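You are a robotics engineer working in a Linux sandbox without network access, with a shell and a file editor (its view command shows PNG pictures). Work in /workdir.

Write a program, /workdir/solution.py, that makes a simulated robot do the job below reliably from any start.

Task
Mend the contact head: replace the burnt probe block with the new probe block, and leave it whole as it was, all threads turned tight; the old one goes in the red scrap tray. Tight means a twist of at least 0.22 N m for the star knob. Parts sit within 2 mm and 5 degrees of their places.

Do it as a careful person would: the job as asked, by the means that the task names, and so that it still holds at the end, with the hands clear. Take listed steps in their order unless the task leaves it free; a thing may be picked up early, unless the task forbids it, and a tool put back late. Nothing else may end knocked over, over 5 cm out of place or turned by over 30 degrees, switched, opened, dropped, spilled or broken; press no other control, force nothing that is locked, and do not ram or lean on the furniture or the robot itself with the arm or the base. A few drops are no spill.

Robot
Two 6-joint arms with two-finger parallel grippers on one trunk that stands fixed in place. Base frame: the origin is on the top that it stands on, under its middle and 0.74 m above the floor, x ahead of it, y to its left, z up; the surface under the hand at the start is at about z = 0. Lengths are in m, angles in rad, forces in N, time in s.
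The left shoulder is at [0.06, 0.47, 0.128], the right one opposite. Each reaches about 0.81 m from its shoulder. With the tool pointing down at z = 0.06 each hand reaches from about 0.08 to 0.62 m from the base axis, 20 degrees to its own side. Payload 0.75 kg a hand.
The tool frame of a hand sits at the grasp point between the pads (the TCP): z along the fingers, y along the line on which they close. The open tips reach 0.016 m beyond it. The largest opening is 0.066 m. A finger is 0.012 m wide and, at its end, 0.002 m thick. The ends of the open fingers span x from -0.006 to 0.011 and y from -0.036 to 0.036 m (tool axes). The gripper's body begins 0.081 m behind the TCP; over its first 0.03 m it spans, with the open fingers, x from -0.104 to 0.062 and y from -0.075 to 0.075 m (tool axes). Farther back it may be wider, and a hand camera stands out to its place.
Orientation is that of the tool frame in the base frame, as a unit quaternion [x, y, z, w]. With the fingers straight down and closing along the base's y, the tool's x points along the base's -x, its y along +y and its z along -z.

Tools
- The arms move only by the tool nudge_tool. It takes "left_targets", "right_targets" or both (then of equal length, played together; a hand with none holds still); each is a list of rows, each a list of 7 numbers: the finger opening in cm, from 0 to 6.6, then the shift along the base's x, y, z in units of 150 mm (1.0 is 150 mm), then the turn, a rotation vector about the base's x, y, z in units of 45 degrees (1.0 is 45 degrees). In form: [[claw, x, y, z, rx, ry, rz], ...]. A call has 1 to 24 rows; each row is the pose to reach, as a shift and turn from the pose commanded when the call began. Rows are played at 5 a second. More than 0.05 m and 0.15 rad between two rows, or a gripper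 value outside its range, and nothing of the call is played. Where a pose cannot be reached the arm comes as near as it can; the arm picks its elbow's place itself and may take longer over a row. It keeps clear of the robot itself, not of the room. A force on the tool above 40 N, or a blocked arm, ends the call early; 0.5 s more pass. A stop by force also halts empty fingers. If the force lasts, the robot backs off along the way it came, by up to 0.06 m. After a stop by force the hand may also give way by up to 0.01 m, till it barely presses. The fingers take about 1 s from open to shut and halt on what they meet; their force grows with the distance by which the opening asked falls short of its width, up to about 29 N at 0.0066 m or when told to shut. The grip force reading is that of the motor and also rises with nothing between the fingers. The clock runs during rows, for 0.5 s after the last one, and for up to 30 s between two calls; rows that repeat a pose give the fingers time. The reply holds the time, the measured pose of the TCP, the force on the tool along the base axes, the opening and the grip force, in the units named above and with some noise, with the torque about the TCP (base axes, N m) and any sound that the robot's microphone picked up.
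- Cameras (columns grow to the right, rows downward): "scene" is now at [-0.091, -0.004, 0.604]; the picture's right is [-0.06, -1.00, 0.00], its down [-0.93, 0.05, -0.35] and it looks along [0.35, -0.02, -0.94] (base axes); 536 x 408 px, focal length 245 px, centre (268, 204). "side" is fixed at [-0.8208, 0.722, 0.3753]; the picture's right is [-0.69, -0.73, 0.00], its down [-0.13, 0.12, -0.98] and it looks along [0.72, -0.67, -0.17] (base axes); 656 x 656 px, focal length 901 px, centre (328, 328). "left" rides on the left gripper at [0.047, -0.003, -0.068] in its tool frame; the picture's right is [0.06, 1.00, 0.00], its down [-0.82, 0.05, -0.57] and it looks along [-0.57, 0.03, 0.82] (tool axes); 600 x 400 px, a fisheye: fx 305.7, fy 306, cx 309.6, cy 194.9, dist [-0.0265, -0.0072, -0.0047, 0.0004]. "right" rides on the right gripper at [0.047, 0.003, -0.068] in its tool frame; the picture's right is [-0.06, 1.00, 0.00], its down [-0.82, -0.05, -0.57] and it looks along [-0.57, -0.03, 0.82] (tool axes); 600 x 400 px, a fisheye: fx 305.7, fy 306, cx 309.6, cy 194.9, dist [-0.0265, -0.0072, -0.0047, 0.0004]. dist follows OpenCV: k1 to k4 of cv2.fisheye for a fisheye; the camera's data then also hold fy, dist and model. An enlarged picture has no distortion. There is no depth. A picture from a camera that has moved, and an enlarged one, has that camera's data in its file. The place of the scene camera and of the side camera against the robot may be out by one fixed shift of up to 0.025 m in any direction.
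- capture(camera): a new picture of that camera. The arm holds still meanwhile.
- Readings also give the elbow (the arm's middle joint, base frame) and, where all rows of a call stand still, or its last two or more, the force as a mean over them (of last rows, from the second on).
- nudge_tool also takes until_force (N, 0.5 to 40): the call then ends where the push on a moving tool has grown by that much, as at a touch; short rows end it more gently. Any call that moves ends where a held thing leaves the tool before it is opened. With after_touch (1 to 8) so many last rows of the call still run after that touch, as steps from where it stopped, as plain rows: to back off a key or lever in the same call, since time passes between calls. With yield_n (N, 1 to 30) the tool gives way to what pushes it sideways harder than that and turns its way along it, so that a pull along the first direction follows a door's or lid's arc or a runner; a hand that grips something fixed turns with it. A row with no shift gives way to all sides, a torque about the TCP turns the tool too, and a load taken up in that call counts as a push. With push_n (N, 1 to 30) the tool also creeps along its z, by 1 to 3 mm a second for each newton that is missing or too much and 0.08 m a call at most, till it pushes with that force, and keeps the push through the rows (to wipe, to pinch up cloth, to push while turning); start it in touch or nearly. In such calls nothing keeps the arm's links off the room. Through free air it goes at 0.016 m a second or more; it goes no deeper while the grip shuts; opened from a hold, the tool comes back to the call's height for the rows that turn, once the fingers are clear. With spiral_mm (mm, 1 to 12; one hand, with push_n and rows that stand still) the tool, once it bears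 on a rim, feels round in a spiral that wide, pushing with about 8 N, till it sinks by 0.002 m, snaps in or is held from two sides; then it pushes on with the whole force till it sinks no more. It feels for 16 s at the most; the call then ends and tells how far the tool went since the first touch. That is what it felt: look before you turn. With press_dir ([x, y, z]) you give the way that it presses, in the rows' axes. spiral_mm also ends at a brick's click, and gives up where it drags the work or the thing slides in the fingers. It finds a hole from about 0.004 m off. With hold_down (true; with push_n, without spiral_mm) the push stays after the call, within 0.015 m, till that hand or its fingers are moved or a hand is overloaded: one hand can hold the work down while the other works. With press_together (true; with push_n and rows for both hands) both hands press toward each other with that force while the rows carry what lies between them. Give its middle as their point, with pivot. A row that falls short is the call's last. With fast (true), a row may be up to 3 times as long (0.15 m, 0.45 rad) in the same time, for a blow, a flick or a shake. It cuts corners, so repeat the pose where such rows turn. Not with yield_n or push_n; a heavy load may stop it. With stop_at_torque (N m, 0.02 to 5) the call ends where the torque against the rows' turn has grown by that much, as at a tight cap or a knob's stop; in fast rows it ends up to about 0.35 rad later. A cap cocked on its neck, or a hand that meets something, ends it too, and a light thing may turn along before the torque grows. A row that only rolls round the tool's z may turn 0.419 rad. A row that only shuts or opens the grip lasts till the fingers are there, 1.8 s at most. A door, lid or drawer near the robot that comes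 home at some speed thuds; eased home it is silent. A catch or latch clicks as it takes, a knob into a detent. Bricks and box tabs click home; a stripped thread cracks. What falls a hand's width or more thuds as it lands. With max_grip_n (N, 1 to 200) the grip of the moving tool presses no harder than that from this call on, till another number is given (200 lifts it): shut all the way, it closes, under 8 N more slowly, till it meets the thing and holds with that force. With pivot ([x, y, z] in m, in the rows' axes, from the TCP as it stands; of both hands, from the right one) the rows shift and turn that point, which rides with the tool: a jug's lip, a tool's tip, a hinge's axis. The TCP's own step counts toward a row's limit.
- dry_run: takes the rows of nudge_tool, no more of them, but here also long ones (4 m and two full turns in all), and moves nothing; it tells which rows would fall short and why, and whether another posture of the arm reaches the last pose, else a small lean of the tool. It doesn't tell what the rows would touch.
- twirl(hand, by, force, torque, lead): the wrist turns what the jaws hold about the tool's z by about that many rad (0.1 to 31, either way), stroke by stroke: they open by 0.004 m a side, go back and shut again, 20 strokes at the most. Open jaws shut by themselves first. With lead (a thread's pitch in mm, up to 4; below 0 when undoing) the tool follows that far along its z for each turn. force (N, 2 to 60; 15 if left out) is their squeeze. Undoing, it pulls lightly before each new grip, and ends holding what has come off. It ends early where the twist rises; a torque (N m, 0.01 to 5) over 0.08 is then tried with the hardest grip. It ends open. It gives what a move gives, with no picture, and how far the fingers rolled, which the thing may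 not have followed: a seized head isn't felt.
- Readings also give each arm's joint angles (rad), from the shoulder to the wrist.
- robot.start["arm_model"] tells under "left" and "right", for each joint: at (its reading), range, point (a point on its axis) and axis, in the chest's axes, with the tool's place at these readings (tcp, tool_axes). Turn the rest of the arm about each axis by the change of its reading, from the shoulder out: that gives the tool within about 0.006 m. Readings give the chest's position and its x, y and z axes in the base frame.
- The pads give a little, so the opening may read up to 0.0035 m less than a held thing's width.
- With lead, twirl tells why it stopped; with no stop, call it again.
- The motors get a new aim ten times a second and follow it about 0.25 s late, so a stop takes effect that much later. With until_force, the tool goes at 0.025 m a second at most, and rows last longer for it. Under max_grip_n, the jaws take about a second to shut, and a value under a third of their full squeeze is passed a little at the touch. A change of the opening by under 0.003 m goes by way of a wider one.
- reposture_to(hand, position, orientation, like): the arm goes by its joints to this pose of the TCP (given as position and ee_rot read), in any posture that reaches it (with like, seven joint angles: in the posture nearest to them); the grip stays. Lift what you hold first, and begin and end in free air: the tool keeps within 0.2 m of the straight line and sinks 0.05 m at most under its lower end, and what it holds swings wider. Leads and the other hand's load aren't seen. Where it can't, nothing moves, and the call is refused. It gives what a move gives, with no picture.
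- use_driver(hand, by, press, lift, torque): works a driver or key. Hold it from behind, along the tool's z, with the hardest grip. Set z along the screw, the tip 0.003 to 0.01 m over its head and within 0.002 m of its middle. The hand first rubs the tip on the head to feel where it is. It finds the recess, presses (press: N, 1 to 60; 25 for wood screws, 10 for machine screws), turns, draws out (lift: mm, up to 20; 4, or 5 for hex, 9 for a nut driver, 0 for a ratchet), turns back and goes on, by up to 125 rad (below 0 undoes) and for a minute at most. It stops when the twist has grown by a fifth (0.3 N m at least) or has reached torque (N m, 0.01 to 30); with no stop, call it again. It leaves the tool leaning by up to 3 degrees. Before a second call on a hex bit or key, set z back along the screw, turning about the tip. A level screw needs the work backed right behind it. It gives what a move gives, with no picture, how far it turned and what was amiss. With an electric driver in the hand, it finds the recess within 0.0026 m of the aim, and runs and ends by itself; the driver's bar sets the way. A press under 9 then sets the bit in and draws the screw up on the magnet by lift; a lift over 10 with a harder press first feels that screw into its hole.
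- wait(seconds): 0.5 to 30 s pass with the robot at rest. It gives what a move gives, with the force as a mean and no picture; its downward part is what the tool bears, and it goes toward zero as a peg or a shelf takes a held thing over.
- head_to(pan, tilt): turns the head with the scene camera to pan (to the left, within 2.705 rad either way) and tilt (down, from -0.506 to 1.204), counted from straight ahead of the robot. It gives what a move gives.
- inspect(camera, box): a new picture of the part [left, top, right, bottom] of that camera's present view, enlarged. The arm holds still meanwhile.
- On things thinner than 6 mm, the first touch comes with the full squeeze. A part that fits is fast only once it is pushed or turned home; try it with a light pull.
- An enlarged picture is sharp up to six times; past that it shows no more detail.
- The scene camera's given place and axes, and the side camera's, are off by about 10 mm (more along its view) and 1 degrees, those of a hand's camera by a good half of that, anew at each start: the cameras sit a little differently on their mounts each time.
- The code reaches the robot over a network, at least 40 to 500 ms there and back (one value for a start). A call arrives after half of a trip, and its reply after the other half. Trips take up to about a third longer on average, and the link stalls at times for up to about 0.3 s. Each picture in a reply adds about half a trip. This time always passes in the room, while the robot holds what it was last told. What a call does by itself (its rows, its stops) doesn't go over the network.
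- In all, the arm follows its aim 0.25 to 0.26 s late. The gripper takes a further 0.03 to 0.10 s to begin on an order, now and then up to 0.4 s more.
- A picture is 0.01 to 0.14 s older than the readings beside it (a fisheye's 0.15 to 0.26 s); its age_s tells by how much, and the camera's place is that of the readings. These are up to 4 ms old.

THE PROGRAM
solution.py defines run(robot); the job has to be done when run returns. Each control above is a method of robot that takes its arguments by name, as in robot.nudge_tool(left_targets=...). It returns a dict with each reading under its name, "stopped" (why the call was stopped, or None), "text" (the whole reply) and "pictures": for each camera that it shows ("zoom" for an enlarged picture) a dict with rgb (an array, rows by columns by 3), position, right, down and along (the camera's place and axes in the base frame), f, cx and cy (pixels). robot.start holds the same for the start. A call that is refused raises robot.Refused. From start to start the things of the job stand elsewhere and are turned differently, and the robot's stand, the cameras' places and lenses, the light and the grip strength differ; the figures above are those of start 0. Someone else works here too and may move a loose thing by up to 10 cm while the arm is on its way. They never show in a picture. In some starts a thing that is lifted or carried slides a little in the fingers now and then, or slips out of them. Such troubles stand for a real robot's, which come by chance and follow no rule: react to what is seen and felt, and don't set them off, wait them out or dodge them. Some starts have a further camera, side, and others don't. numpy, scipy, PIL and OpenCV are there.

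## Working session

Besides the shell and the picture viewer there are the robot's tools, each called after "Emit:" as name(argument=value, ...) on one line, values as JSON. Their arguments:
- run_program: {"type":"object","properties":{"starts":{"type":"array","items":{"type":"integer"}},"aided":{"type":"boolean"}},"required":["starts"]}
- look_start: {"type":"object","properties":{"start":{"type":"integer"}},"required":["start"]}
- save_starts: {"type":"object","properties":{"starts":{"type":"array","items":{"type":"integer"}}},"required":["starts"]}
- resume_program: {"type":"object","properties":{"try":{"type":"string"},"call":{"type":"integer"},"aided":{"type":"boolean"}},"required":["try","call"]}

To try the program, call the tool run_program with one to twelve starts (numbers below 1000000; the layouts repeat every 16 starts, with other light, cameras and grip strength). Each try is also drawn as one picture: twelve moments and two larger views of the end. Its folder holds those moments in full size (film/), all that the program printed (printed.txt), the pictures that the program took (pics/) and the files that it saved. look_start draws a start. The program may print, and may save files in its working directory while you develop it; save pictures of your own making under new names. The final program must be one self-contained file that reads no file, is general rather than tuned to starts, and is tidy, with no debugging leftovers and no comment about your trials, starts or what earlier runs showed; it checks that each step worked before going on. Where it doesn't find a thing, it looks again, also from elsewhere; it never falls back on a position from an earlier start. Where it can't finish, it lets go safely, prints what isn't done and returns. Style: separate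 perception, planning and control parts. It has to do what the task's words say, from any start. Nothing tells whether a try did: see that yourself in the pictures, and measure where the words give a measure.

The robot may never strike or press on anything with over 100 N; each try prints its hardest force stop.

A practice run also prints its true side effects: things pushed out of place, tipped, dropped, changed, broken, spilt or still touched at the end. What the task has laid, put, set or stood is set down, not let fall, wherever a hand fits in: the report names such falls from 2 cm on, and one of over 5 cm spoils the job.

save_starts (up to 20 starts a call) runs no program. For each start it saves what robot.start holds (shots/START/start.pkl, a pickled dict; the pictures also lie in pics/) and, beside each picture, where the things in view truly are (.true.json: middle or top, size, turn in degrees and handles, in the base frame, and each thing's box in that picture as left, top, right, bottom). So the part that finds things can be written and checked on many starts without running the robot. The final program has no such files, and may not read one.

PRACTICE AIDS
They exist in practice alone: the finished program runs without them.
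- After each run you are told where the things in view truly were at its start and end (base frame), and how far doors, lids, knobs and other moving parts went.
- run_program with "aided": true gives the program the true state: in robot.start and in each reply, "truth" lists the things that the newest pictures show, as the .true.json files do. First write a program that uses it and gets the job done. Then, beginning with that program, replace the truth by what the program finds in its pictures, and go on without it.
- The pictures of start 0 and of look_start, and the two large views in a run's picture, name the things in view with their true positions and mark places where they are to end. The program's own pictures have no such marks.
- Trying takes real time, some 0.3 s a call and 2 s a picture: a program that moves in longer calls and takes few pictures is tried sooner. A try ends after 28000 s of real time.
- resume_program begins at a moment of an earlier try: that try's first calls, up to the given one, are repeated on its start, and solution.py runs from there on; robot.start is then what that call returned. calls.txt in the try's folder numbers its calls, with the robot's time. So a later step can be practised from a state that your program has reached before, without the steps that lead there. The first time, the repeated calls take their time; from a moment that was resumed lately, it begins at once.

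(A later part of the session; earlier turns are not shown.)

```bash
cd /workdir; cat src/a_geometry.py src/b_body.py src/c_shapes.py
```

```text
"""Mend the contact head: exchange its burnt probe block for the new one.

The parts are found by fitting their known shapes to camera pictures. Every grasp and
every insertion is steered by what the hand's own camera sees of the fingers, the held
part and the goal, because the arm's readings are only good to some millimetres.

Sections: geometry, shapes, perception, planning, control, the job. Lengths are in metres
and angles in radians unless said otherwise.
"""
from collections import namedtuple
from itertools import islice, product

import cv2
import numpy as np
from scipy.spatial import ConvexHull
from scipy.spatial.transform import Rotation

MM = 0.001
DEG = np.pi / 180
UP = np.array([0.0, 0.0, 1.0])


# ======================================================================================
# Geometry
# ======================================================================================

def pose(position=(0, 0, 0), rotation=None):
    """A rigid transform as a 4 x 4 matrix."""
    result = np.eye(4)
    result[:3, 3] = position
    if rotation is not None:
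        result[:3, :3] = rotation
    return result


def turn(vector):
    return Rotation.from_rotvec(np.asarray(vector, float)).as_matrix()


def turn_vector(rotation):
    return Rotation.from_matrix(rotation[:3, :3]).as_rotvec()


def upright(position, yaw=0.0):
    return pose(position, turn([0, 0, yaw]))


def inverse(transform):
    back = transform[:3, :3].T
    return pose(-back @ transform[:3, 3], back)


def apply(transform, points):
    return np.asarray(points, float) @ transform[:3, :3].T + transform[:3, 3]


def stepped(transform, step):
    """The transform shifted and turned by a 6-vector in its own axes."""
    return transform @ pose(step[:3], turn(step[3:]))


def step_between(first, second):
    """The 6-vector, in the axes of `first`, that leads to `second`."""
    change = inverse(first) @ second
    return np.r_[change[:3, 3], turn_vector(change)]


def yaw_of(transform):
    return np.arctan2(transform[1, 0] - transform[0, 1], transform[0, 0] + transform[1, 1])


def tilt_of(transform):
    return np.arccos(np.clip(transform[2, 2], -1, 1))


def wrapped(angle, period=2 * np.pi):
    return (angle + period / 2) % period - period / 2


def norm(vector):
    return float(np.linalg.norm(vector))


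def turned_about(transform, point, vector):
    """The transform turned about one of its own points, by a vector in its own axes."""
    return transform @ pose(point, turn(vector)) @ pose(-np.asarray(point))


def step_change(frame):
    """The matrix that takes a small step to the same step in the axes of `frame`."""
    back = frame[:3, :3].T
    return np.block([[back, back @ np.cross(frame[:3, 3], np.eye(3))], [np.zeros((3, 3)), back]])


def raised(transform, height):
    return pose((0, 0, height)) @ transform


def backed(tool, distance):
    """The tool drawn back along its fingers."""
    return tool @ pose((0, 0, -distance))


def turn_onto(first, second):
    """The shortest rotation vector that turns one unit vector onto another."""
    axis = np.cross(first, second)
    angle = np.arctan2(norm(axis), np.dot(first, second))
    return angle * (axis / norm(axis) if norm(axis) > 1e-9 else np.array([0.0, 1, 0]))


def grid(axes, reaches, step):
    """Points on a lattice along the given axes (columns), out to `reaches` along each."""
    counts = [int(reach / step + 1e-9) for reach in reaches]
    steps = np.meshgrid(*(np.arange(-count, count + 1) * step for count in counts))
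    return np.stack([s.ravel() for s in steps], axis=1) @ axes[:3, :len(reaches)].T


def tool_lean(tool):
    return np.pi - tilt_of(tool)


def heading(tool):
    """The yaw of a tool that points more or less down."""
    return yaw_of(tool @ np.diag([-1.0, 1, -1, 1]))


def tool_down(position, yaw=0.0):
    """The tool with its fingers straight down; at yaw 0 they close along y."""
    return pose(position, turn([0, 0, yaw]) @ np.diag([-1.0, 1, -1]))


# ======================================================================================
# Shapes
# ======================================================================================

COLOURS = {
    'bench': (95, 135, 135), 'metal': (195, 193, 193), 'black': (42, 42, 42),
    'red': (150, 40, 38), 'burnt': (75, 52, 36), 'cream': (210, 195, 155),
    'gold': (140, 110, 45), 'green': (70, 190, 155), 'yellow': (205, 170, 80),
    'paper': (235, 230, 215), 'hidden': (42, 42, 42),
}
STUFFS = list(COLOURS)
BENCH, HIDDEN = STUFFS.index('bench'), STUFFS.index('hidden')


class Solid:
    """A convex piece of a body, or a convex hollow cut out of it."""

    def __init__(self, corners, stuff, hollow=False, tracked=True):
        self.corners = np.asarray(corners, float)
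        self.stuff, self.hollow, self.tracked = STUFFS.index(stuff), hollow, tracked
        hull = ConvexHull(self.corners)
        _, first, face = np.unique(hull.equations.round(6) + 0.0, axis=0,
                                   return_index=True, return_inverse=True)
        self.planes = hull.equations[first]
        face = face.ravel()
        edges = {}
        for index, (corner_ids, neighbours) in enumerate(zip(hull.simplices, hull.neighbors)):
            for k, other in enumerate(neighbours):
                if hull.equations[index, :3] @ hull.equations[other, :3] < 0.9999:
                    edges[tuple(sorted(np.delete(corner_ids, k)))] = (face[index], face[other])
        self.edges = sorted(edges.items())

    def samples(self, spacing):
        """Rows of point, direction and the normals of both faces along all edges."""
        rows = []
        for (a, b), (left, right) in self.edges:
            span = self.corners[b] - self.corners[a]
            count = max(1, round(norm(span) / spacing))
            for k in range(count):
                rows.append(np.r_[self.corners[a] + span * (k + 0.5) / count, span / norm(span),
                                  self.planes[left, :3], self.planes[right, :3]])
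        return rows

    def span(self, eye, rays):
        """The inverse depths at which rays (columns) enter and leave."""
        height = self.planes[:, :3] @ eye + self.planes[:, 3] + 1e-12
        nearness = np.float32(self.planes[:, :3] / -height[:, None]) @ rays
        return nearness[height > 0].min(0, initial=np.inf), nearness[height < 0].max(0, initial=0)


class Body:
    """A rigid thing made of solids, with points along its edges for fitting.

    `stuff` is its main colour, `period` the turn about z after which it looks the same,
    `looks` lists the bodies that it may appear as and `ups` those of its own directions
    that may point up when it lies about.
    """

    def __init__(self, name, stuff, solids, spacing=1.5 * MM):
        self.name, self.stuff = name, STUFFS.index(stuff)
        self.period, self.looks, self.ups = 2 * np.pi, [self], [UP]
        self.solids = [s for s in solids if not s.hollow]
        self.hollows = [s for s in solids if s.hollow]
        self.corners = np.vstack([s.corners for s in self.solids])
        self.size = np.ptp(self.corners, axis=0)
        self.middle = self.corners.min(0) + self.size / 2
        self.radius = np.linalg.norm(self.corners - self.middle, axis=1).max()
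        self.stuffs = np.array([s.stuff for s in self.solids])
        self.planes = np.vstack([s.planes for s in self.solids]).astype(np.float32)
        self.starts = np.cumsum([0] + [len(s.planes) for s in self.solids[:-1]])
        rows = np.array([row for s in solids if s.tracked for row in s.samples(spacing)])
        self.points, self.directions, self.left, self.right = np.split(rows.reshape(-1, 12), 4, 1)

    def cast(self, eye, rays):
        """Inverse depth and stuff of what the rays hit first; a miss has inverse depth 0."""
        rays = np.ascontiguousarray(rays.T, np.float32)
        enter, leave = np.stack([solid.span(eye, rays) for solid in self.solids], axis=1)
        for hollow in self.hollows:
            start, end = hollow.span(eye, rays)
            enter = np.where((enter < start) & (enter > end), end, enter)
        nearness = np.where((enter > leave) & np.isfinite(enter), enter, 0)
        return nearness.max(0), self.stuffs[nearness.argmax(0)]

    def gap(self, points):
        """About how far the nearest of the points is from the body; negative inside it."""
        points = np.asarray(points)
        beyond = np.maximum(np.abs(points - self.middle) - self.size / 2, 0)
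        outside = np.linalg.norm(beyond, axis=1)
        if outside.min() > 0.06:
            return float(outside.min())
        heights = self.planes[:, :3] @ points.T + self.planes[:, 3:]
        gaps = np.maximum.reduceat(heights, self.starts).min(0)
        return float(np.where(outside > 0, np.maximum(gaps, outside), gaps).min())


def prism(outline, bottom, top, stuff, **options):
    """An outline, raised from bottom to top; all in millimetres."""
    return Solid([(x * MM, y * MM, z * MM) for z in (bottom, top) for x, y in outline],
                 stuff, **options)


def oblong(x0, x1, y0, y1, bevel=0.0):
    if not bevel:
        return [(x0, y0), (x1, y0), (x1, y1), (x0, y1)]
    return [(x0 + bevel, y0), (x1 - bevel, y0), (x1, y0 + bevel), (x1, y1 - bevel),
            (x1 - bevel, y1), (x0 + bevel, y1), (x0, y1 - bevel), (x0, y0 + bevel)]


def disc(x, y, radius, sides=16):
    angles = np.arange(sides) * 2 * np.pi / sides
    return list(zip(x + radius * np.cos(angles), y + radius * np.sin(angles)))


class Part(Body):
    """A loose part. Its origin lies in its underside and the fingers close along its x.

    `seat` is its place in the head's frame and `entry` how far above that it first meets
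    the head. `pinches` lists the ways to hold it, the usual one first: the direction in
    which the fingers close, the point between the pads and the width. All in millimetres.
    """

    def __init__(self, name, stuff, solids, seat, entry, pinches, spacing=1.2 * MM):
        super().__init__(name, stuff, solids, spacing)
        self.seat, self.entry = pose(np.array(seat) * MM), entry * MM
        self.ups = [np.array(up) / norm(up) for up in product((1, 0, -1), repeat=3) if any(up)]
        self.hull = self.corners[ConvexHull(self.corners).vertices]
        self.surface = np.vstack([self.hull, self.points[::8]])
        self.pinches = [(np.array(axis, float), np.array(point) * MM, width * MM)
                        for axis, point, width in pinches]
        self.usual_grasp = tool_down(self.pinches[0][1], 90 * DEG) @ pose(-PAD)


CONTACTS = [(x, y) for x in (-7, 9) for y in (-5, 7, 19)]
PITCH, THREAD_LENGTH = 1.25 * MM, 7.5 * MM
PAD, FINGER_TIP = np.array([4, 0, 9]) * MM, 16 * MM
TRAY_FLOOR = 4 * MM


def make_head():
    """The origin lies on the bench under the stud, and y points to the probe block."""
    sensor = [(x, y, z) for y in (37.6, 66.8) for x, z in oblong(-46.85, -35.7, 22.3, 29.7, 0.85)]
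    pocket = [(-21, 21), (21, 21), (21, 83), (-13, 83), (-21, 75)]
    solids = [prism(disc(x, 52 + y, 3.37), 34.3, 34.35, 'yellow') for x, y in CONTACTS]
    solids += [prism(disc(x, y, 5.86), 12.1, 14.64, 'black')
               for x in (-39, 39) for y in (-58.1, 106)]
    solids += [prism(oblong(-51.78, 51.78, -70.8, 118.66, 7.9), 12, 12.28, 'metal'),
               prism(oblong(-31, 31, -46, 93.8, 4), 12.28, 42.1, 'metal'),
               prism(pocket, 34.33, 43, 'metal', hollow=True, tracked=False),
               prism(oblong(-15, 15, -39, -19), 42, 48, 'metal', tracked=False),
               Solid(np.array(sensor) * MM, 'green')]
    solids += [prism(outline, bottom, top, 'hidden', tracked=False) for outline, bottom, top in (
        (disc(0, 0, 4.3, 8), 42, 74), (disc(0, -29, 3.8, 8), 48, 57),
        (oblong(-48, -31, 40, 65), 12, 22), (oblong(-45, -37, 28, 37), 21, 30),
        (oblong(30, 48, 31, 76), 13, 35), (oblong(44, 84, 42, 62), 0, 31))]
    return Body('contact head', 'metal', solids)


def make_block(name, stuff, pins):
    def outline(y0):
        return [(-19.4, y0), (19.4, y0), (20, y0 + 0.6), (20, 29.4), (19.4, 30),
                (-12.1, 30), (-20, 22.1), (-20, y0 + 0.6)]
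    solids = [prism(outline(-29.8), 0, 13.8, stuff), prism(outline(-15.9), 13.8, 24.9, stuff)]
    solids += [prism(disc(x, y, radius, 8), bottom, top, pins) for x, y in CONTACTS
               for radius, bottom, top in ((2.4, 24.9, 28.6), (1.9, 28.6, 33.2))]
    pinches = [((1, 0, 0), (0, 1, 20), 40), ((0, 1, 0), (0, 0, 9.5), 60)]
    return Part(name, stuff, solids, (0, 52, 34), 8, pinches)


def make_bar():
    """Both faces are alike. Its glossy sides may mirror the head, hence a second look."""
    def slab(bottom):
        holes = [prism(disc(0, y, 4.2), 11.98, 12.02, 'black') for y in (0, -29)]
        return holes + [prism(oblong(-13, 13, -40, 34, 3), bottom, 12, 'red')]
    pinches = [((1, 0, 0), (0, -4, 9), 26), ((0, 0, 1), (0, -12, 6), 12)]
    bar = Part('clamp bar', 'red', slab(0), (0, 0, 48), 26, pinches)
    bar.ups = [up for up in bar.ups if up[2] >= 0]
    bar.looks.append(Body(bar.name, 'red', slab(11.8), 1.2 * MM))
    return bar


def make_knob():
    """The glossy sides mirror the bench when it is near, so the knob has a second look."""
    angles = np.arange(37) * 2 * np.pi / 36
    radii = 16.37 - 1.65 * np.cos(6 * angles)
    rim = np.c_[radii * np.cos(angles), radii * np.sin(angles)]

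    def star(bottom):
        return [prism([(0, 0), rim[k], rim[k + 1]], bottom, 24.7, 'black') for k in range(36)]
    hub = prism(disc(0, 0, 9), 0, 9.75, 'gold')
    pinches = [((np.cos(k * 30 * DEG), np.sin(k * 30 * DEG), 0), (0, 0, 17), 31 + 2 * (k % 2))
               for k in range(6)]
    knob = Part('star knob', 'black', star(9.75) + [hub], (0, 0, 60), 14, pinches, 1.5 * MM)
    knob.period = 60 * DEG
    knob.looks.append(Body(knob.name, 'black', star(24.5)))
    return knob


def make_tray():
    solids = [prism(oblong(-65, 65, -75, 75, 4), 0, 35, 'red'),
              prism(oblong(-61, 61, -71, 71, 3), TRAY_FLOOR / MM, 36, 'red', hollow=True,
                    tracked=False)]
    tray = Body('scrap tray', 'red', solids, 3 * MM)
    tray.period = np.pi
    return tray


def make_leaflet():
    """A board that leans back toward its x; the origin is the middle of its lower edge."""
    board = [(x + depth, y, z) for x, z in ((0, 0), (135, 265)) for y in (-210, 210)
             for depth in (0, 2)]
    prop = [(x, y, z) for x, z in ((2, 0), (193, 0), (120, 230)) for y in (-140, 140)]
    return Body('leaflet', 'paper', [Solid(np.array(board) * MM, 'paper'),
                                     Solid(np.array(prop) * MM, 'hidden', tracked=False)], 8 * MM)


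def make_stand(shoulders):
    """The robot's own fixed parts on the bench: the camera's mast and the arms' feet."""
    pole = [(x + lean, y, z) for lean, z in ((0, 100), (-150, 500)) for x, y in disc(0, 0, 24, 8)]
    solids = [Solid(np.array(pole) * MM, 'hidden', tracked=False)]
    columns = [(0, 0, 53, 78), (0, 0, 36, 115)]
    columns += [(x / MM, y / MM, *size) for x, y, _ in shoulders for size in ((105, 14), (70, 80))]
    solids += [prism(disc(x, y, radius, 12), 0, top, 'hidden', tracked=False)
               for x, y, radius, top in columns]
    solids += [prism(oblong(x - 200, x, y - 64, y + 64), 0, 60, 'hidden', tracked=False)
               for x, y, _ in np.array(shoulders) / MM]
    return Body('robot', 'hidden', solids)


def make_finger(side):
    """A finger in the tool's frame, its pad in the plane y = 0."""
    tip = [(x, side * y, 16) for x in (-1.0, 8.9) for y in (-0.2, 1.4)]
    waist = [(x, side * y, -14) for x in (-11.7, 14.7) for y in (2.85, 15.3)]
    root = [(x, side * y, -60) for x in (-28, 27) for y in (5, 40)]
    return Body('finger', 'black', [Solid(np.array(tip + waist) * MM, 'black'),
                                    Solid(np.array(waist + root) * MM, 'hidden', tracked=False)],
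                0.8 * MM)


HEAD, BAR, KNOB = make_head(), make_bar(), make_knob()
TRAY, LEAFLET = make_tray(), make_leaflet()
BURNT = make_block('burnt probe block', 'burnt', 'burnt')
NEW = make_block('new probe block', 'cream', 'gold')
FINGERS = {side: make_finger(side) for side in (-1, 1)}


def alone(body):
    return [(body, np.eye(4))]


def fingers_at(opening):
    return [(body, pose((0, side * opening / 2, 0))) for side, body in FINGERS.items()]


def gripper_points(opening):
    """Points on the fingers, the gripper's body and its camera, in the tool's frame."""
    slices = ((16, -1, 9, 2), (6, -5, 11, 7), (-4, -8, 13, 11), (-14, -12, 15, 16),
              (-35, -18, 20, 20), (-60, -20, 20, 22))
    points = [(x, side * (opening / MM / 2 + y), z) for z, x0, x1, outer in slices
              for x in (x0, x1) for y in (0, outer) for side in (-1, 1)]
    points += [(x, y, z) for x in np.linspace(-30, 30, 3) for y in np.linspace(-75, 75, 7)
               for z in (-81, -111, -160)]
    points += [(x, y, z) for x in (-30, 30) for y in (-30, 30) for z in (-195, -230)]
    points += [(x, y, z) for x in (-104, -80, -55, 62) for y in (-35, 0, 35) for z in (-81, -130)]
    points += [(x, y, -62) for x in (35, 62) for y in (-20, 20)]
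    return np.array(points) * MM
```

```bash
cd /workdir; cat src/d_fit.py src/e_search.py
```

```text
# ======================================================================================
# Perception: fitting shapes to a picture
# ======================================================================================

class Picture:
    """A picture without distortion. `pose` is where the readings put its camera."""

    def __init__(self, data):
        self.rgb = np.asarray(data['rgb'])
        self.smooth = cv2.GaussianBlur(self.rgb.astype(np.float32), (0, 0), 0.7)
        self.focal = float(data['f'])
        self.centre = np.array([data['cx'], data['cy']], float) - 0.5
        axes = np.array([data['right'], data['down'], data['along']], float).T
        self.pose = pose(data['position'], Rotation.from_matrix(axes).as_matrix())

    def project(self, points):
        points = np.asarray(points, float)
        return self.focal * points[..., :2] / np.maximum(points[..., 2:], 1e-3) + self.centre

    def rays(self, pixels):
        flat = (np.asarray(pixels, float) - self.centre) / self.focal
        return np.concatenate([flat, np.ones_like(flat[..., :1])], axis=-1)

    def holds(self, pixels, margin=2):
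        size = np.array(self.rgb.shape[1::-1])
        return np.all((pixels >= margin) & (pixels <= size - 1 - margin), axis=-1)

    def colours(self, pixels):
        """The colours at a two-dimensional array of pixels."""
        return cv2.remap(self.smooth, pixels.astype(np.float32), None, cv2.INTER_LINEAR,
                         borderMode=cv2.BORDER_REPLICATE)


def cast_into(scene, rays):
    """Depth and stuff along camera rays; `scene` lists (body, pose in the camera's frame)."""
    nearness, stuff = np.zeros(len(rays)), np.full(len(rays), BENCH)
    units = rays / np.linalg.norm(rays, axis=1, keepdims=True)
    for body, placed in scene:
        middle, back = apply(placed, body.middle), inverse(placed)
        some = np.flatnonzero(middle @ middle - (units @ middle) ** 2 < body.radius ** 2)
        if len(some):
            body_nearness, body_stuff = body.cast(back[:3, 3], rays[some] @ back[:3, :3].T)
            first = body_nearness > nearness[some]
            nearness[some[first]], stuff[some[first]] = body_nearness[first], body_stuff[first]
    return np.divide(1, nearness, out=np.full(len(rays), np.inf), where=nearness > 0), stuff


def tones(colours):
    """Brightness and two hues on a log scale: their steps don't depend on the light."""
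    red, green, blue = np.moveaxis(np.log(np.asarray(colours, np.float32) + 12), -1, 0)
    return np.stack([0.2 * (red + green + blue), 1.3 * (red - green),
                     0.75 * (red + green) - 1.5 * blue], axis=-1)


STUFF_TONES = tones(list(COLOURS.values()))


class Outline:
    """The visible points of some bodies at which one stuff borders on another, none twice.

    `members` lists (body, pose in the group's frame), `placed` is the group's pose in
    the camera's frame and `others` lists what else is in view.
    """

    def __init__(self, picture, members, placed, others=()):
        self.picture = picture
        eye = inverse(placed)[:3, 3]
        points, directions = [], []
        for body, inner in members:
            sight = body.points - apply(inverse(inner), eye)
            keep = ((sight * body.left).sum(1) > 0) != ((sight * body.right).sum(1) > 0)
            points.append(apply(inner, body.points[keep]))
            directions.append(body.directions[keep] @ inner[:3, :3].T)
        points, directions = np.vstack(points), np.vstack(directions)
        seen = apply(placed, points)
        pixels = picture.project(seen)
        along = picture.project(apply(placed, points + 0.1 * MM * directions)) - pixels
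        length = np.linalg.norm(along, axis=1)
        keep = picture.holds(pixels) & (seen[:, 2] > 0.02)
        keep &= length > 0.025 * MM * picture.focal / np.maximum(seen[:, 2], 0.02)
        points, seen, pixels = points[keep], seen[keep], pixels[keep]
        normals = along[keep] @ [[0, 1], [-1, 0]] / length[keep, None]

        scene = [(body, placed @ inner) for body, inner in members] + list(others)
        sides = np.vstack([pixels + k * normals for k in (-2, 2, 0)])
        depth, stuff = (a.reshape(3, -1) for a in cast_into(scene, picture.rays(sides)))
        contrast = STUFF_TONES[stuff[1]] - STUFF_TONES[stuff[0]]
        strength = np.linalg.norm(contrast, axis=1)
        keep = (depth[2] > seen[:, 2] - 0.8 * MM) & (strength > 0.3) & (stuff != HIDDEN).all(0)
        cells = pixels[keep] // 2 @ [1, 10000]
        keep = np.flatnonzero(keep)[np.sort(np.unique(cells, return_index=True)[1])]
        self.points, self.normals = points[keep], normals[keep]
        self.stuffs = stuff[:2, keep].T
        self.contrast, self.strength = contrast[keep] / strength[keep, None], strength[keep]

    def pixels(self, placed):
        return self.picture.project(apply(placed, self.points))

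    def slopes(self, placed):
        """How far each point moves across its edge, in pixels, for a step of the pose."""
        seen = apply(placed, self.points)
        flat = (self.normals * seen[:, :2]).sum(1) / seen[:, 2]
        across = np.c_[self.normals, -flat] * (self.picture.focal / seen[:, 2:])
        across = across @ placed[:3, :3]
        return np.c_[across, np.cross(self.points, across)]

    def profiles(self, placed, reach):
        """Across each point, within `reach` pixels: the colours, and how like its edge they are."""
        offsets = np.arange(-reach - 3, reach + 4)
        line = self.pixels(placed)[:, None] + offsets[None, :, None] * self.normals[:, None]
        along = (self.normals @ [[0, 1], [-1, 0]])[:, None]
        colours = sum(self.picture.colours(line + k * along) for k in (-1, 0, 1)) / 3
        tone = tones(colours)
        change = (tone[:, 4:] + tone[:, 3:-1] - tone[:, 1:-3] - tone[:, :-4]) / 2
        size = (change * self.contrast[:, None]).sum(2)
        agreement = np.clip(size / (np.linalg.norm(change, axis=2) + 1e-6), 0, 1)
        likeness = np.maximum(size, 0) * agreement / np.minimum(self.strength, 0.8)[:, None]
        return colours, likeness[:, 1:-1] * self.picture.holds(line[:, 3:-3], 0)

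    def find(self, placed, reach):
        """The offset in pixels from each point to its edge in the picture, and a weight."""
        colours, likeness = self.profiles(placed, reach)
        rows = np.arange(len(likeness))
        nearness = 1 - 0.5 * (np.arange(-reach, reach + 1) / (reach + 1)) ** 2
        best = (likeness * nearness).argmax(1)
        window = colours[rows[:, None], best[:, None] + np.arange(7)]
        jump = window[:, 5:].mean(1) - window[:, :2].mean(1)
        rise = np.maximum((np.diff(window, axis=1) * jump[:, None]).sum(2), 0) ** 2 + 1e-9
        offset = best - reach + (rise * (np.arange(6) - 2.5)).sum(1) / rise.sum(1)
        return offset, np.clip((likeness[rows, best] - 0.08) / 0.3, 0, 1)


class Fit:
    """A fitted pose in the camera's frame, with the share and count of points that agree."""

    def __init__(self, placed, share=0.0, count=0, information=None):
        self.placed, self.share, self.count = placed, share, count
        self.information = np.zeros((6, 6)) if information is None else information

    @property
    def merit(self):
        return self.share ** 3 * self.count

    def good(self, share=0.55, count=25):
        return self.share >= share and self.count >= count


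def spread(*deviations):
    """The covariance of a step from its six deviations, in millimetres and degrees."""
    return np.diag((np.array(deviations, float) * np.repeat([MM, DEG], 3)) ** 2)


def fit_shape(picture, members, guess, doubt, others=(), reaches=(12, 8, 5, 3, 3), start=None):
    """Moves a group of bodies onto the picture's edges.

    `doubt` is the covariance of a step from `guess`; the fit begins at `start`.
    """
    placed = guess if start is None else start
    prior = np.linalg.inv(doubt)
    for reach in reaches:
        outline = Outline(picture, members, placed, others)
        if len(outline.points) < 12:
            return Fit(placed)
        offset, trust = outline.find(placed, reach)
        slopes, pull = outline.slopes(placed), step_between(placed, guess)
        step = np.zeros(6)
        for width in reach * np.geomspace(1.5, 0.4, 6):
            weight = trust * np.maximum(1 - ((offset - slopes @ step) / width) ** 2, 0) ** 2
            weight = weight / (0.7 * reach) ** 2
            information = slopes.T @ (slopes * weight[:, None])
            step = np.linalg.solve(information + prior, slopes.T @ (weight * offset) + prior @ pull)
        placed = stepped(placed, step)
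    slack = np.clip(0.35 * MM * picture.focal / apply(placed, outline.points)[:, 2], 1.5, 2.5)
    agree = (np.abs(offset - slopes @ step) < slack) & (trust > 0.2)
    return Fit(placed, agree.mean(), int(agree.sum()), information)


def search_shape(picture, members, guesses, shifts, blur, others=(), keep=3):
    """The best of all guesses, each moved by all shifts (vectors in the camera's frame).

    Edges count up to about `blur` (metres) from where they belong. Gives (score, pose)
    pairs, at most one for each guess and neighbourhood, the best first.
    """
    distance = max(np.mean([guess[2, 3] for guess in guesses]), 0.05)
    reach = max(blur * picture.focal / distance, 1.5)
    tone = cv2.GaussianBlur(tones(picture.smooth), (0, 0), reach / 2)
    size = np.array(tone.shape[1::-1])
    found = []
    for guess in guesses:
        outline = Outline(picture, members, guess, others)
        if len(outline.points) < 12:
            continue
        some = slice(None, None, max(1, len(outline.points) // 110))
        pixels = picture.project(apply(guess, outline.points[some])[None] + shifts[:, None])
        before, after = (np.clip(pixels + k * reach * outline.normals[some] + 0.5, 0, size - 1)
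                         .astype(int) for k in (-1, 1))
        change = tone[after[..., 1], after[..., 0]] - tone[before[..., 1], before[..., 0]]
        amount = np.maximum((change * outline.contrast[some]).sum(2), 0)
        agreement = amount / (np.linalg.norm(change, axis=2) + 1e-6)
        likeness = np.minimum(amount / outline.strength[some], 1) * agreement ** 2
        scores = (likeness * picture.holds(pixels, 0)).mean(1)
        for _ in range(keep):
            best = scores.argmax()
            found.append((scores[best], pose(shifts[best]) @ guess))
            scores[np.linalg.norm(shifts - shifts[best], axis=1) < 3 * blur] = 0
    return sorted(found, key=lambda pair: -pair[0])[:keep]


def best_fit(picture, members, starts, doubt, others=(), guess=None):
    """The best of the fits from several starts, held to `guess` or else to each start."""
    fits = [fit_shape(picture, members, start if guess is None else guess, doubt, others,
                      start=start) for start in starts]
    return max(fits, key=lambda fit: fit.merit, default=Fit(np.eye(4)))


def locate(picture, thing, guess, doubt, others=()):
    """Fits a thing near `guess`; where that fails, searches as far as `doubt` allows."""
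    fits = [fit_shape(picture, alone(look), guess, doubt, others) for look in thing.looks]
    if not max(fits, key=lambda fit: fit.merit).good(0.75):
        variances, axes = np.linalg.eigh(doubt[:3, :3])
        reaches = np.clip(3 * np.sqrt(variances[1:]), 6 * MM, 60 * MM)
        blur = max(reaches.max() / 14, 1.5 * MM)
        shifts = grid(guess[:3, :3] @ axes[:, 1:], reaches, blur)
        variances, axes = np.linalg.eigh(doubt[3:, 3:])
        count = int(min(2.5 * np.sqrt(variances[2]), 30 * DEG) / (5 * DEG))
        guesses = [turned_about(guess, thing.middle, axes[:, 2] * k * 5 * DEG)
                   for k in range(-count, count + 1)]
        for look in thing.looks:
            found = search_shape(picture, alone(look), guesses, shifts, blur, others)
            fits.append(best_fit(picture, alone(look), [start for _, start in found], doubt,
                                 others, guess))
    return max(fits, key=lambda fit: fit.merit)


def colour_match(picture, thing, placed, others):
    """In what share of the thing's patch the picture has its colours and not the backdrop's.

    Gives 0 if too little of the thing would be in view.
    """
    corners = picture.project(apply(placed, thing.corners))
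    pixels = np.stack(np.meshgrid(*np.linspace(corners.min(0), corners.max(0), 24).T), axis=-1)
    tone, pixels = tones(picture.colours(pixels)).reshape(-1, 3), pixels.reshape(-1, 2)
    depth, stuff = cast_into([(thing, placed)], picture.rays(pixels))
    other_depth, other_stuff = cast_into(others, picture.rays(pixels))
    own, other = (np.linalg.norm(tone - STUFF_TONES[s], axis=1) for s in (stuff, other_stuff))
    shown = (depth < other_depth) & picture.holds(pixels)
    return (own < other)[shown].mean() if shown.sum() > 0.2 * np.isfinite(depth).sum() else 0.0


def convinces(picture, thing, fit, others):
    """Whether a fit has most of its edges, or else many of them and also its colours."""
    return fit.good(0.8) or (fit.good()
                             and fit.share + colour_match(picture, thing, fit.placed, others) > 1.5)
```

```bash
cd /workdir; cat src/f_find.py src/g_track.py
```

```text
# ======================================================================================
# Perception: finding things whose place isn't known
# ======================================================================================

BENCH_CELL = 3 * MM
BENCH_CELLS = np.stack(np.meshgrid(np.arange(-0.1, 0.52, BENCH_CELL),
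                                   np.arange(-0.48, 0.48, BENCH_CELL), [0.015]), -1)[:, :, 0]


def bench_tones(picture, camera, points):
    """The tones at a two-dimensional array of points, as if the light were the usual one.

    Also gives which of the points are in the picture.
    """
    seen = apply(inverse(camera), points)
    pixels = picture.project(seen)
    inside = picture.holds(pixels) & (seen[..., 2] > 0.02)
    tone = tones(picture.colours(np.clip(pixels, -10, 5000)))
    teal = inside & (tone[..., 1] < -0.2)
    if teal.sum() > 30:
        tone = tone + STUFF_TONES[BENCH] - np.median(tone[teal], axis=0)
    return tone, inside


def likely_spots(picture, camera, thing, others, count=3):
    """Places on the bench with a patch of the thing's colour and size, the likeliest first."""
    tone, inside = bench_tones(picture, camera, BENCH_CELLS)
    like = np.exp(-0.5 * (((tone - STUFF_TONES[thing.stuff]) / [0.3, 0.16, 0.16]) ** 2).sum(2))
    like = np.float32(like * inside)
    size = 0.8 * np.sqrt(np.prod(thing.size[:2])) / BENCH_CELL
    score = cv2.GaussianBlur(like, (0, 0), 0.35 * size) - 1.2 * cv2.GaussianBlur(like, (0, 0), size)
    peaks = (score >= cv2.dilate(score, np.ones((int(size) | 1,) * 2))) & (score > 0.05)
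    spots = BENCH_CELLS[peaks][np.argsort(-score[peaks])][:30]
    covers = [(body, place) for body, place in others
              if body.stuff in (thing.stuff, LEAFLET.stuff, HIDDEN)]
    return spots[np.isinf(cast_into(covers, apply(inverse(camera), spots))[0])][:count]


def resting(thing, middle, yaw, side=np.eye(3)):
    """The thing lying on the bench, rolled by `side`, with its middle over a point."""
    place = pose(rotation=turn([0, 0, yaw]) @ side)
    place[:2, 3] = np.asarray(middle)[:2] - apply(place, thing.middle)[:2]
    place[2, 3] = -apply(place, thing.corners)[:, 2].min()
    return place


def recognise(picture, camera, members, places, reach, blur, doubt, others):
    """Searches round the given poses in the base frame, and gives the best fit."""
    back = inverse(camera)
    found = search_shape(picture, members, [back @ place for place in places],
                         grid(back, (reach, reach), blur), blur, others, keep=6)
    starts = [start for _, start in found]
    thing = members[0][0]
    if starts and thing.period > np.pi and thing is not LEAFLET:
        starts.append(turned_about(starts[0], thing.middle, (0, 0, np.pi)))
    fit = best_fit(picture, members, starts, doubt, others)
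    if fit.good(0.3) and not fit.good(0.85):
        starts = [pose(shift) @ fit.placed for shift in grid(back, (1.5 * blur,) * 2, 1.5 * blur)]
        fit = best_fit(picture, members, starts, doubt, others)
    return fit


def find_head(picture, spot):
    """The assembled head near a spot, by a camera whose own pose is only roughly known."""
    members = alone(HEAD) + [(part, part.seat) for part in (BURNT, BAR, KNOB)]
    places = [resting(HEAD, spot, yaw * DEG) for yaw in range(0, 360, 10)]
    return recognise(picture, picture.pose, members, places, 80 * MM, 5 * MM,
                     spread(20, 20, 20, 1, 1, 10), ())


def find_leaflet(picture):
    places = [upright((0.36, 0, 0), yaw * DEG) for yaw in range(-36, 37, 6)]
    return recognise(picture, picture.pose, alone(LEAFLET), places, 0.3, 12 * MM,
                     spread(20, 20, 15, 1, 1, 6), ())


def find_loose(picture, camera, thing, spot, others):
    """A loose thing in the direction of a spot, on whatever is there and any side up."""
    eye, sight = camera[:3, 3], spot - camera[:3, 3]
    depth = cast_into(others, apply(inverse(camera), [spot]))[0][0]
    floor = max((eye + depth * sight)[2], 0.0) if np.isfinite(depth) else 0.0

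    def hypothesis(up, yaw):
        place = raised(resting(thing, (0, 0), yaw, turn(turn_onto(up, UP))), floor)
        height = apply(place, thing.middle)[2]
        return pose((eye + sight * (height - eye[2]) / sight[2]) * [1, 1, 0]) @ place

    def attempt(look, ups, tilt):
        places = [hypothesis(up, yaw * DEG) for up in ups for yaw in range(0, 360, 15)
                  if yaw * DEG < thing.period - 1e-6 or abs(up[2]) < 1]
        return recognise(picture, camera, alone(look), places, 0.35 * thing.radius + 6 * MM,
                         0.06 * thing.radius, spread(10, 10, 6, tilt, tilt, 15), others)

    tumbled = [up for up in thing.ups if up[2] < 1]
    fits = [attempt(look, [UP], 8 if tumbled else 1) for look in thing.looks]
    for flat in (True, False):
        ups = [up for up in tumbled if (np.abs(up).max() == 1) == flat]
        if ups and (flat or not max(fits, key=lambda fit: fit.merit).good(0.9)):
            fits.append(attempt(thing, ups, 15))
    return max(fits, key=lambda fit: fit.merit)


# ======================================================================================
# Perception: what is where
# ======================================================================================

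IN_ITS_SEAT = spread(0.7, 0.7, 0.5, 0.4, 0.4, 1)
ON_THE_STUD = spread(0.5, 0.5, 1.5, 1, 1, 12)
ON_THE_BENCH = spread(10, 10, 0.5, 0.4, 0.4, 8)
ANYHOW = spread(6, 6, 6, 6, 6, 8)


def nearest_alike(thing, place, wanted):
    """Of the poses in which the thing looks the same as at `place`, the nearest to `wanted`."""
    yaw = yaw_of(inverse(place) @ wanted)
    return place @ upright((0, 0, 0), yaw - wrapped(yaw, thing.period))


def is_near(first, second, distance, angle):
    miss = step_between(first, second)
    return norm(miss[:3]) < distance and norm(miss[3:]) < angle


class World:
    """Where the things are believed to be, in the base frame.

    A held part is not listed, nor is one that was not seen where it should be.
    `taken` lists spots of the bench on which something unknown lies.
    """

    def __init__(self, shoulders):
        self.stand = make_stand(shoulders)
        self.poses = {self.stand: np.eye(4)}
        self.taken = []

    def note(self, thing, place):
        """Enters a pose, made exact if the thing stands upright on the bench."""
        self.poses[thing] = place
        if abs(place[2, 3]) < 8 * MM and tilt_of(place) < 5 * DEG and not self.is_in_tray(thing):
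            self.poses[thing] = upright((*place[:2, 3], 0), yaw_of(place))

    def seat(self, part):
        return self.poses[HEAD] @ part.seat

    def seen_from(self, camera, *left_out):
        return [(body, inverse(camera) @ place) for body, place in self.poses.items()
                if body not in left_out]

    def gap(self, points, *left_out):
        """How far the nearest of the points is from the things, the bench not counted."""
        return min(body.gap(apply(inverse(place), points)) for body, place in self.poses.items()
                   if body not in left_out)

    def underside(self, thing):
        return apply(self.poses[thing], thing.corners)[:, 2].min()

    def knob_height(self):
        """How far the knob is above its seat."""
        return self.poses[KNOB][2, 3] - self.seat(KNOB)[2, 3]

    def is_knob_on_stud(self):
        place = inverse(self.seat(KNOB)) @ self.poses[KNOB]
        return (norm(place[:2, 3]) < 2.5 * MM and tilt_of(place) < 7 * DEG
                and -2 * MM < place[2, 3] < THREAD_LENGTH + 2 * MM)

    def is_seated(self, part):
        if part is KNOB:
            return self.is_knob_on_stud() and self.knob_height() < 1.5 * MM
        return is_near(self.seat(part), self.poses[part], 2 * MM, 4.5 * DEG)

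    def is_in_tray(self, thing):
        if thing is TRAY or TRAY not in self.poses:
            return False
        corners = apply(inverse(self.poses[TRAY]) @ self.poses[thing], thing.corners)
        return bool(np.all(np.abs(corners[:, :2]) < TRAY.size[:2] / 2)
                    and corners[:, 2].min() < 14 * MM)

    def doubt_of(self, thing):
        """How far a thing may be from its believed pose, by what it rests on."""
        place = self.poses[thing]
        if thing is KNOB and self.is_knob_on_stud():
            return ON_THE_STUD
        if thing is not TRAY and self.is_seated(thing):
            return IN_ITS_SEAT
        return ON_THE_BENCH if abs(place[2, 3]) < MM and tilt_of(place) < DEG else ANYHOW


class Surveyor:
    """Finds things with the scene camera. `askew` corrects that camera's given pose."""

    def __init__(self, link, world):
        self.link, self.world, self.askew = link, world, np.eye(4)

    def enlarged(self, overview, spot, size):
        """A picture of what is within `size` of a spot."""
        seen = apply(inverse(self.askew @ overview.pose), spot)
        limit = np.array(overview.rgb.shape[1::-1])
        half = np.clip(size * overview.focal / seen[2], 30, limit.min() / 2)
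        centre = np.clip(overview.project(seen), half, limit - half)
        return self.link.picture('scene', [*(centre - half), *(centre + half)])

    def correct(self, change):
        """Moves the camera, and with it all that it has found."""
        self.askew = change @ self.askew
        self.world.poses.update({body: change @ place for body, place in self.world.poses.items()
                                 if body is not self.world.stand})

    def find_head(self):
        """Finds the leaflet and the head, and by the head how far the camera's pose is out."""
        overview, poses = self.link.picture('scene'), self.world.poses
        fit = find_leaflet(overview)
        if fit.good(0.4):
            poses[LEAFLET] = overview.pose @ fit.placed
        others = self.world.seen_from(overview.pose)
        for spot in likely_spots(overview, overview.pose, HEAD, others):
            picture = self.enlarged(overview, spot, 0.19)
            fit = find_head(picture, spot)
            if fit.good(0.55, 150):
                place = poses[HEAD] = picture.pose @ fit.placed
                self.correct(upright((*place[:2, 3], 0), yaw_of(place)) @ inverse(place))
                poses.update({part: self.world.seat(part) for part in (BURNT, BAR, KNOB)})
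                return True
        return False

    def find(self, thing):
        overview = self.link.picture('scene')
        camera = self.askew @ overview.pose
        for spot in likely_spots(overview, camera, thing, self.world.seen_from(camera, thing)):
            picture = self.enlarged(overview, spot, thing.radius + 0.04)
            near = self.askew @ picture.pose
            others = self.world.seen_from(near, thing)
            fit = find_loose(picture, near, thing, spot, others)
            if fit.count > 60 and convinces(picture, thing, fit, others):
                self.world.note(thing, near @ fit.placed)
                return True
        return False


class Tracker:
    """What the pictures of one hand tell: where its tool truly is and how it holds its load.

    The true pose differs from the reading by `offset` and by the turn `skew` about the
    TCP. Both change slowly with the arm's posture, so their `doubt` grows as it moves.
    """

    def __init__(self, world):
        self.world = world
        self.read, self.opening, self.read_when_seen = None, 0.0, None
        self.offset, self.skew = np.zeros(3), np.eye(3)
        self.doubt = spread(20, 20, 7, 3, 3, 3)
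        self.mount = None
        self.load, self.hold = None, None
        self.load_seen = self.head_seen = False

    @property
    def tool(self):
        return pose(self.read[:3, 3] + self.offset, self.skew @ self.read[:3, :3])

    @property
    def camera(self):
        return self.tool @ self.mount

    def reading_for(self, tool):
        return pose(tool[:3, 3] - self.offset, self.skew.T @ tool[:3, :3])

    def others(self, thing):
        """All that may be in the picture besides `thing`, in the camera's frame."""
        in_hand = fingers_at(self.opening)
        if self.load not in (None, thing):
            in_hand.append((self.load, self.hold))
        return (self.world.seen_from(self.camera, thing)
                + [(body, inverse(self.mount) @ place) for body, place in in_hand])

    def calibrate(self, picture):
        """Finds how the camera sits on the hand, from the open fingers."""
        guess, fingers = inverse(picture.pose) @ self.read, fingers_at(self.opening)
        guesses = [backed(guess, z * MM) for z in (-8, -4, 0, 4, 8)]
        shifts = grid(guess, (15 * MM, 15 * MM), 1.5 * MM)
        starts = [start for _, start in search_shape(picture, fingers, guesses, shifts, 1.5 * MM)]
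        fit = best_fit(picture, fingers, starts, spread(7, 7, 7, 0.6, 0.6, 0.6), guess=guess)
        if fit.good(0.6, 100):
            self.mount = inverse(fit.placed)
        return fit.good(0.6, 100)

    def present_doubt(self):
        if self.read_when_seen is None:
            return self.doubt
        moved = step_between(self.read_when_seen, self.read)
        way, angle = norm(moved[:3]), norm(moved[3:])
        shift, tilt = min(0.4 + 30 * way + 2 * angle, 9), min(0.2 + 8 * way + 1.2 * angle, 3)
        return self.doubt + spread(shift, shift, shift, tilt, tilt, tilt)

    def sight(self, picture, thing):
        """Fits a thing near its believed place and corrects that place and the tool's pose.

        What the picture shows to be amiss is shared out between them by their doubts.
        """
        place, doubt = self.world.poses[thing], self.present_doubt()
        own_doubt = 0 if thing is HEAD else self.world.doubt_of(thing)
        link = -step_change(inverse(pose(self.tool[:3, 3])) @ place)
        guess, both = inverse(self.camera) @ place, link @ doubt @ link.T + own_doubt
        others, stays_put = self.others(thing), thing is HEAD or own_doubt is IN_ITS_SEAT
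        fit = locate(picture, thing, guess, both, others)
        if not (fit.good() if stays_put else convinces(picture, thing, fit, others)):
            return False
        gain = doubt @ link.T @ np.linalg.inv(both)
        for _ in range(3 if thing is HEAD else 1):
            step = gain @ step_between(inverse(self.camera) @ place, fit.placed)
            self.offset, self.skew = self.offset + step[:3], turn(step[3:]) @ self.skew
        left = np.linalg.inv(np.linalg.inv(both) + fit.information)
        self.doubt, self.read_when_seen = doubt + gain @ (left - both) @ gain.T, self.read
        if thing is not HEAD:
            self.world.note(thing, self.camera @ fit.placed)
        return True

    def sight_load(self, picture):
        """Fits the held part, which may have slid or swivelled between the pads."""
        link = step_change(pose(-PAD) @ self.hold)
        doubt = link @ spread(4, 0.8, 3, 1.5, 8, 2) @ link.T
        fit = locate(picture, self.load, inverse(self.mount) @ self.hold, doubt,
                     self.others(self.load))
        if fit.good():
            self.hold = self.mount @ fit.placed
        return fit.good()

    def update(self, picture):
        """Takes from a picture the hold on the load and, near the head, the tool's pose."""
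        self.load_seen = self.load is not None and self.sight_load(picture)
        near = norm((self.tool[:3, 3] - apply(self.world.poses[HEAD], HEAD.middle))[:2]) < 0.11
        self.head_seen = near and self.sight(picture, HEAD)

    def discover(self, picture, part):
        """Searches the whole picture for a part."""
        others = self.others(part)
        for spot in likely_spots(picture, self.camera, part, others, 2):
            fit = find_loose(picture, self.camera, part, spot, others)
            if fit.count > 60 and convinces(picture, part, fit, others):
                self.world.note(part, self.camera @ fit.placed)
                return True
        return False

    def sees_bare_bench(self, picture, spot, radius):
        """Whether the picture shows nothing but the bench round a spot."""
        points = np.r_[spot[:2], 0.01] + grid(np.eye(3), (radius, radius), 4 * MM)
        tone, inside = bench_tones(picture, self.camera, points[None])
        hidden = np.isfinite(cast_into(self.others(None), apply(inverse(self.camera), points))[0])
        strange = (tone[0, :, 1] > STUFF_TONES[BENCH, 1] + 0.35) & (tone[0, :, 0] > 2.6)
        return (strange & inside[0] & ~hidden).sum() < 25
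```

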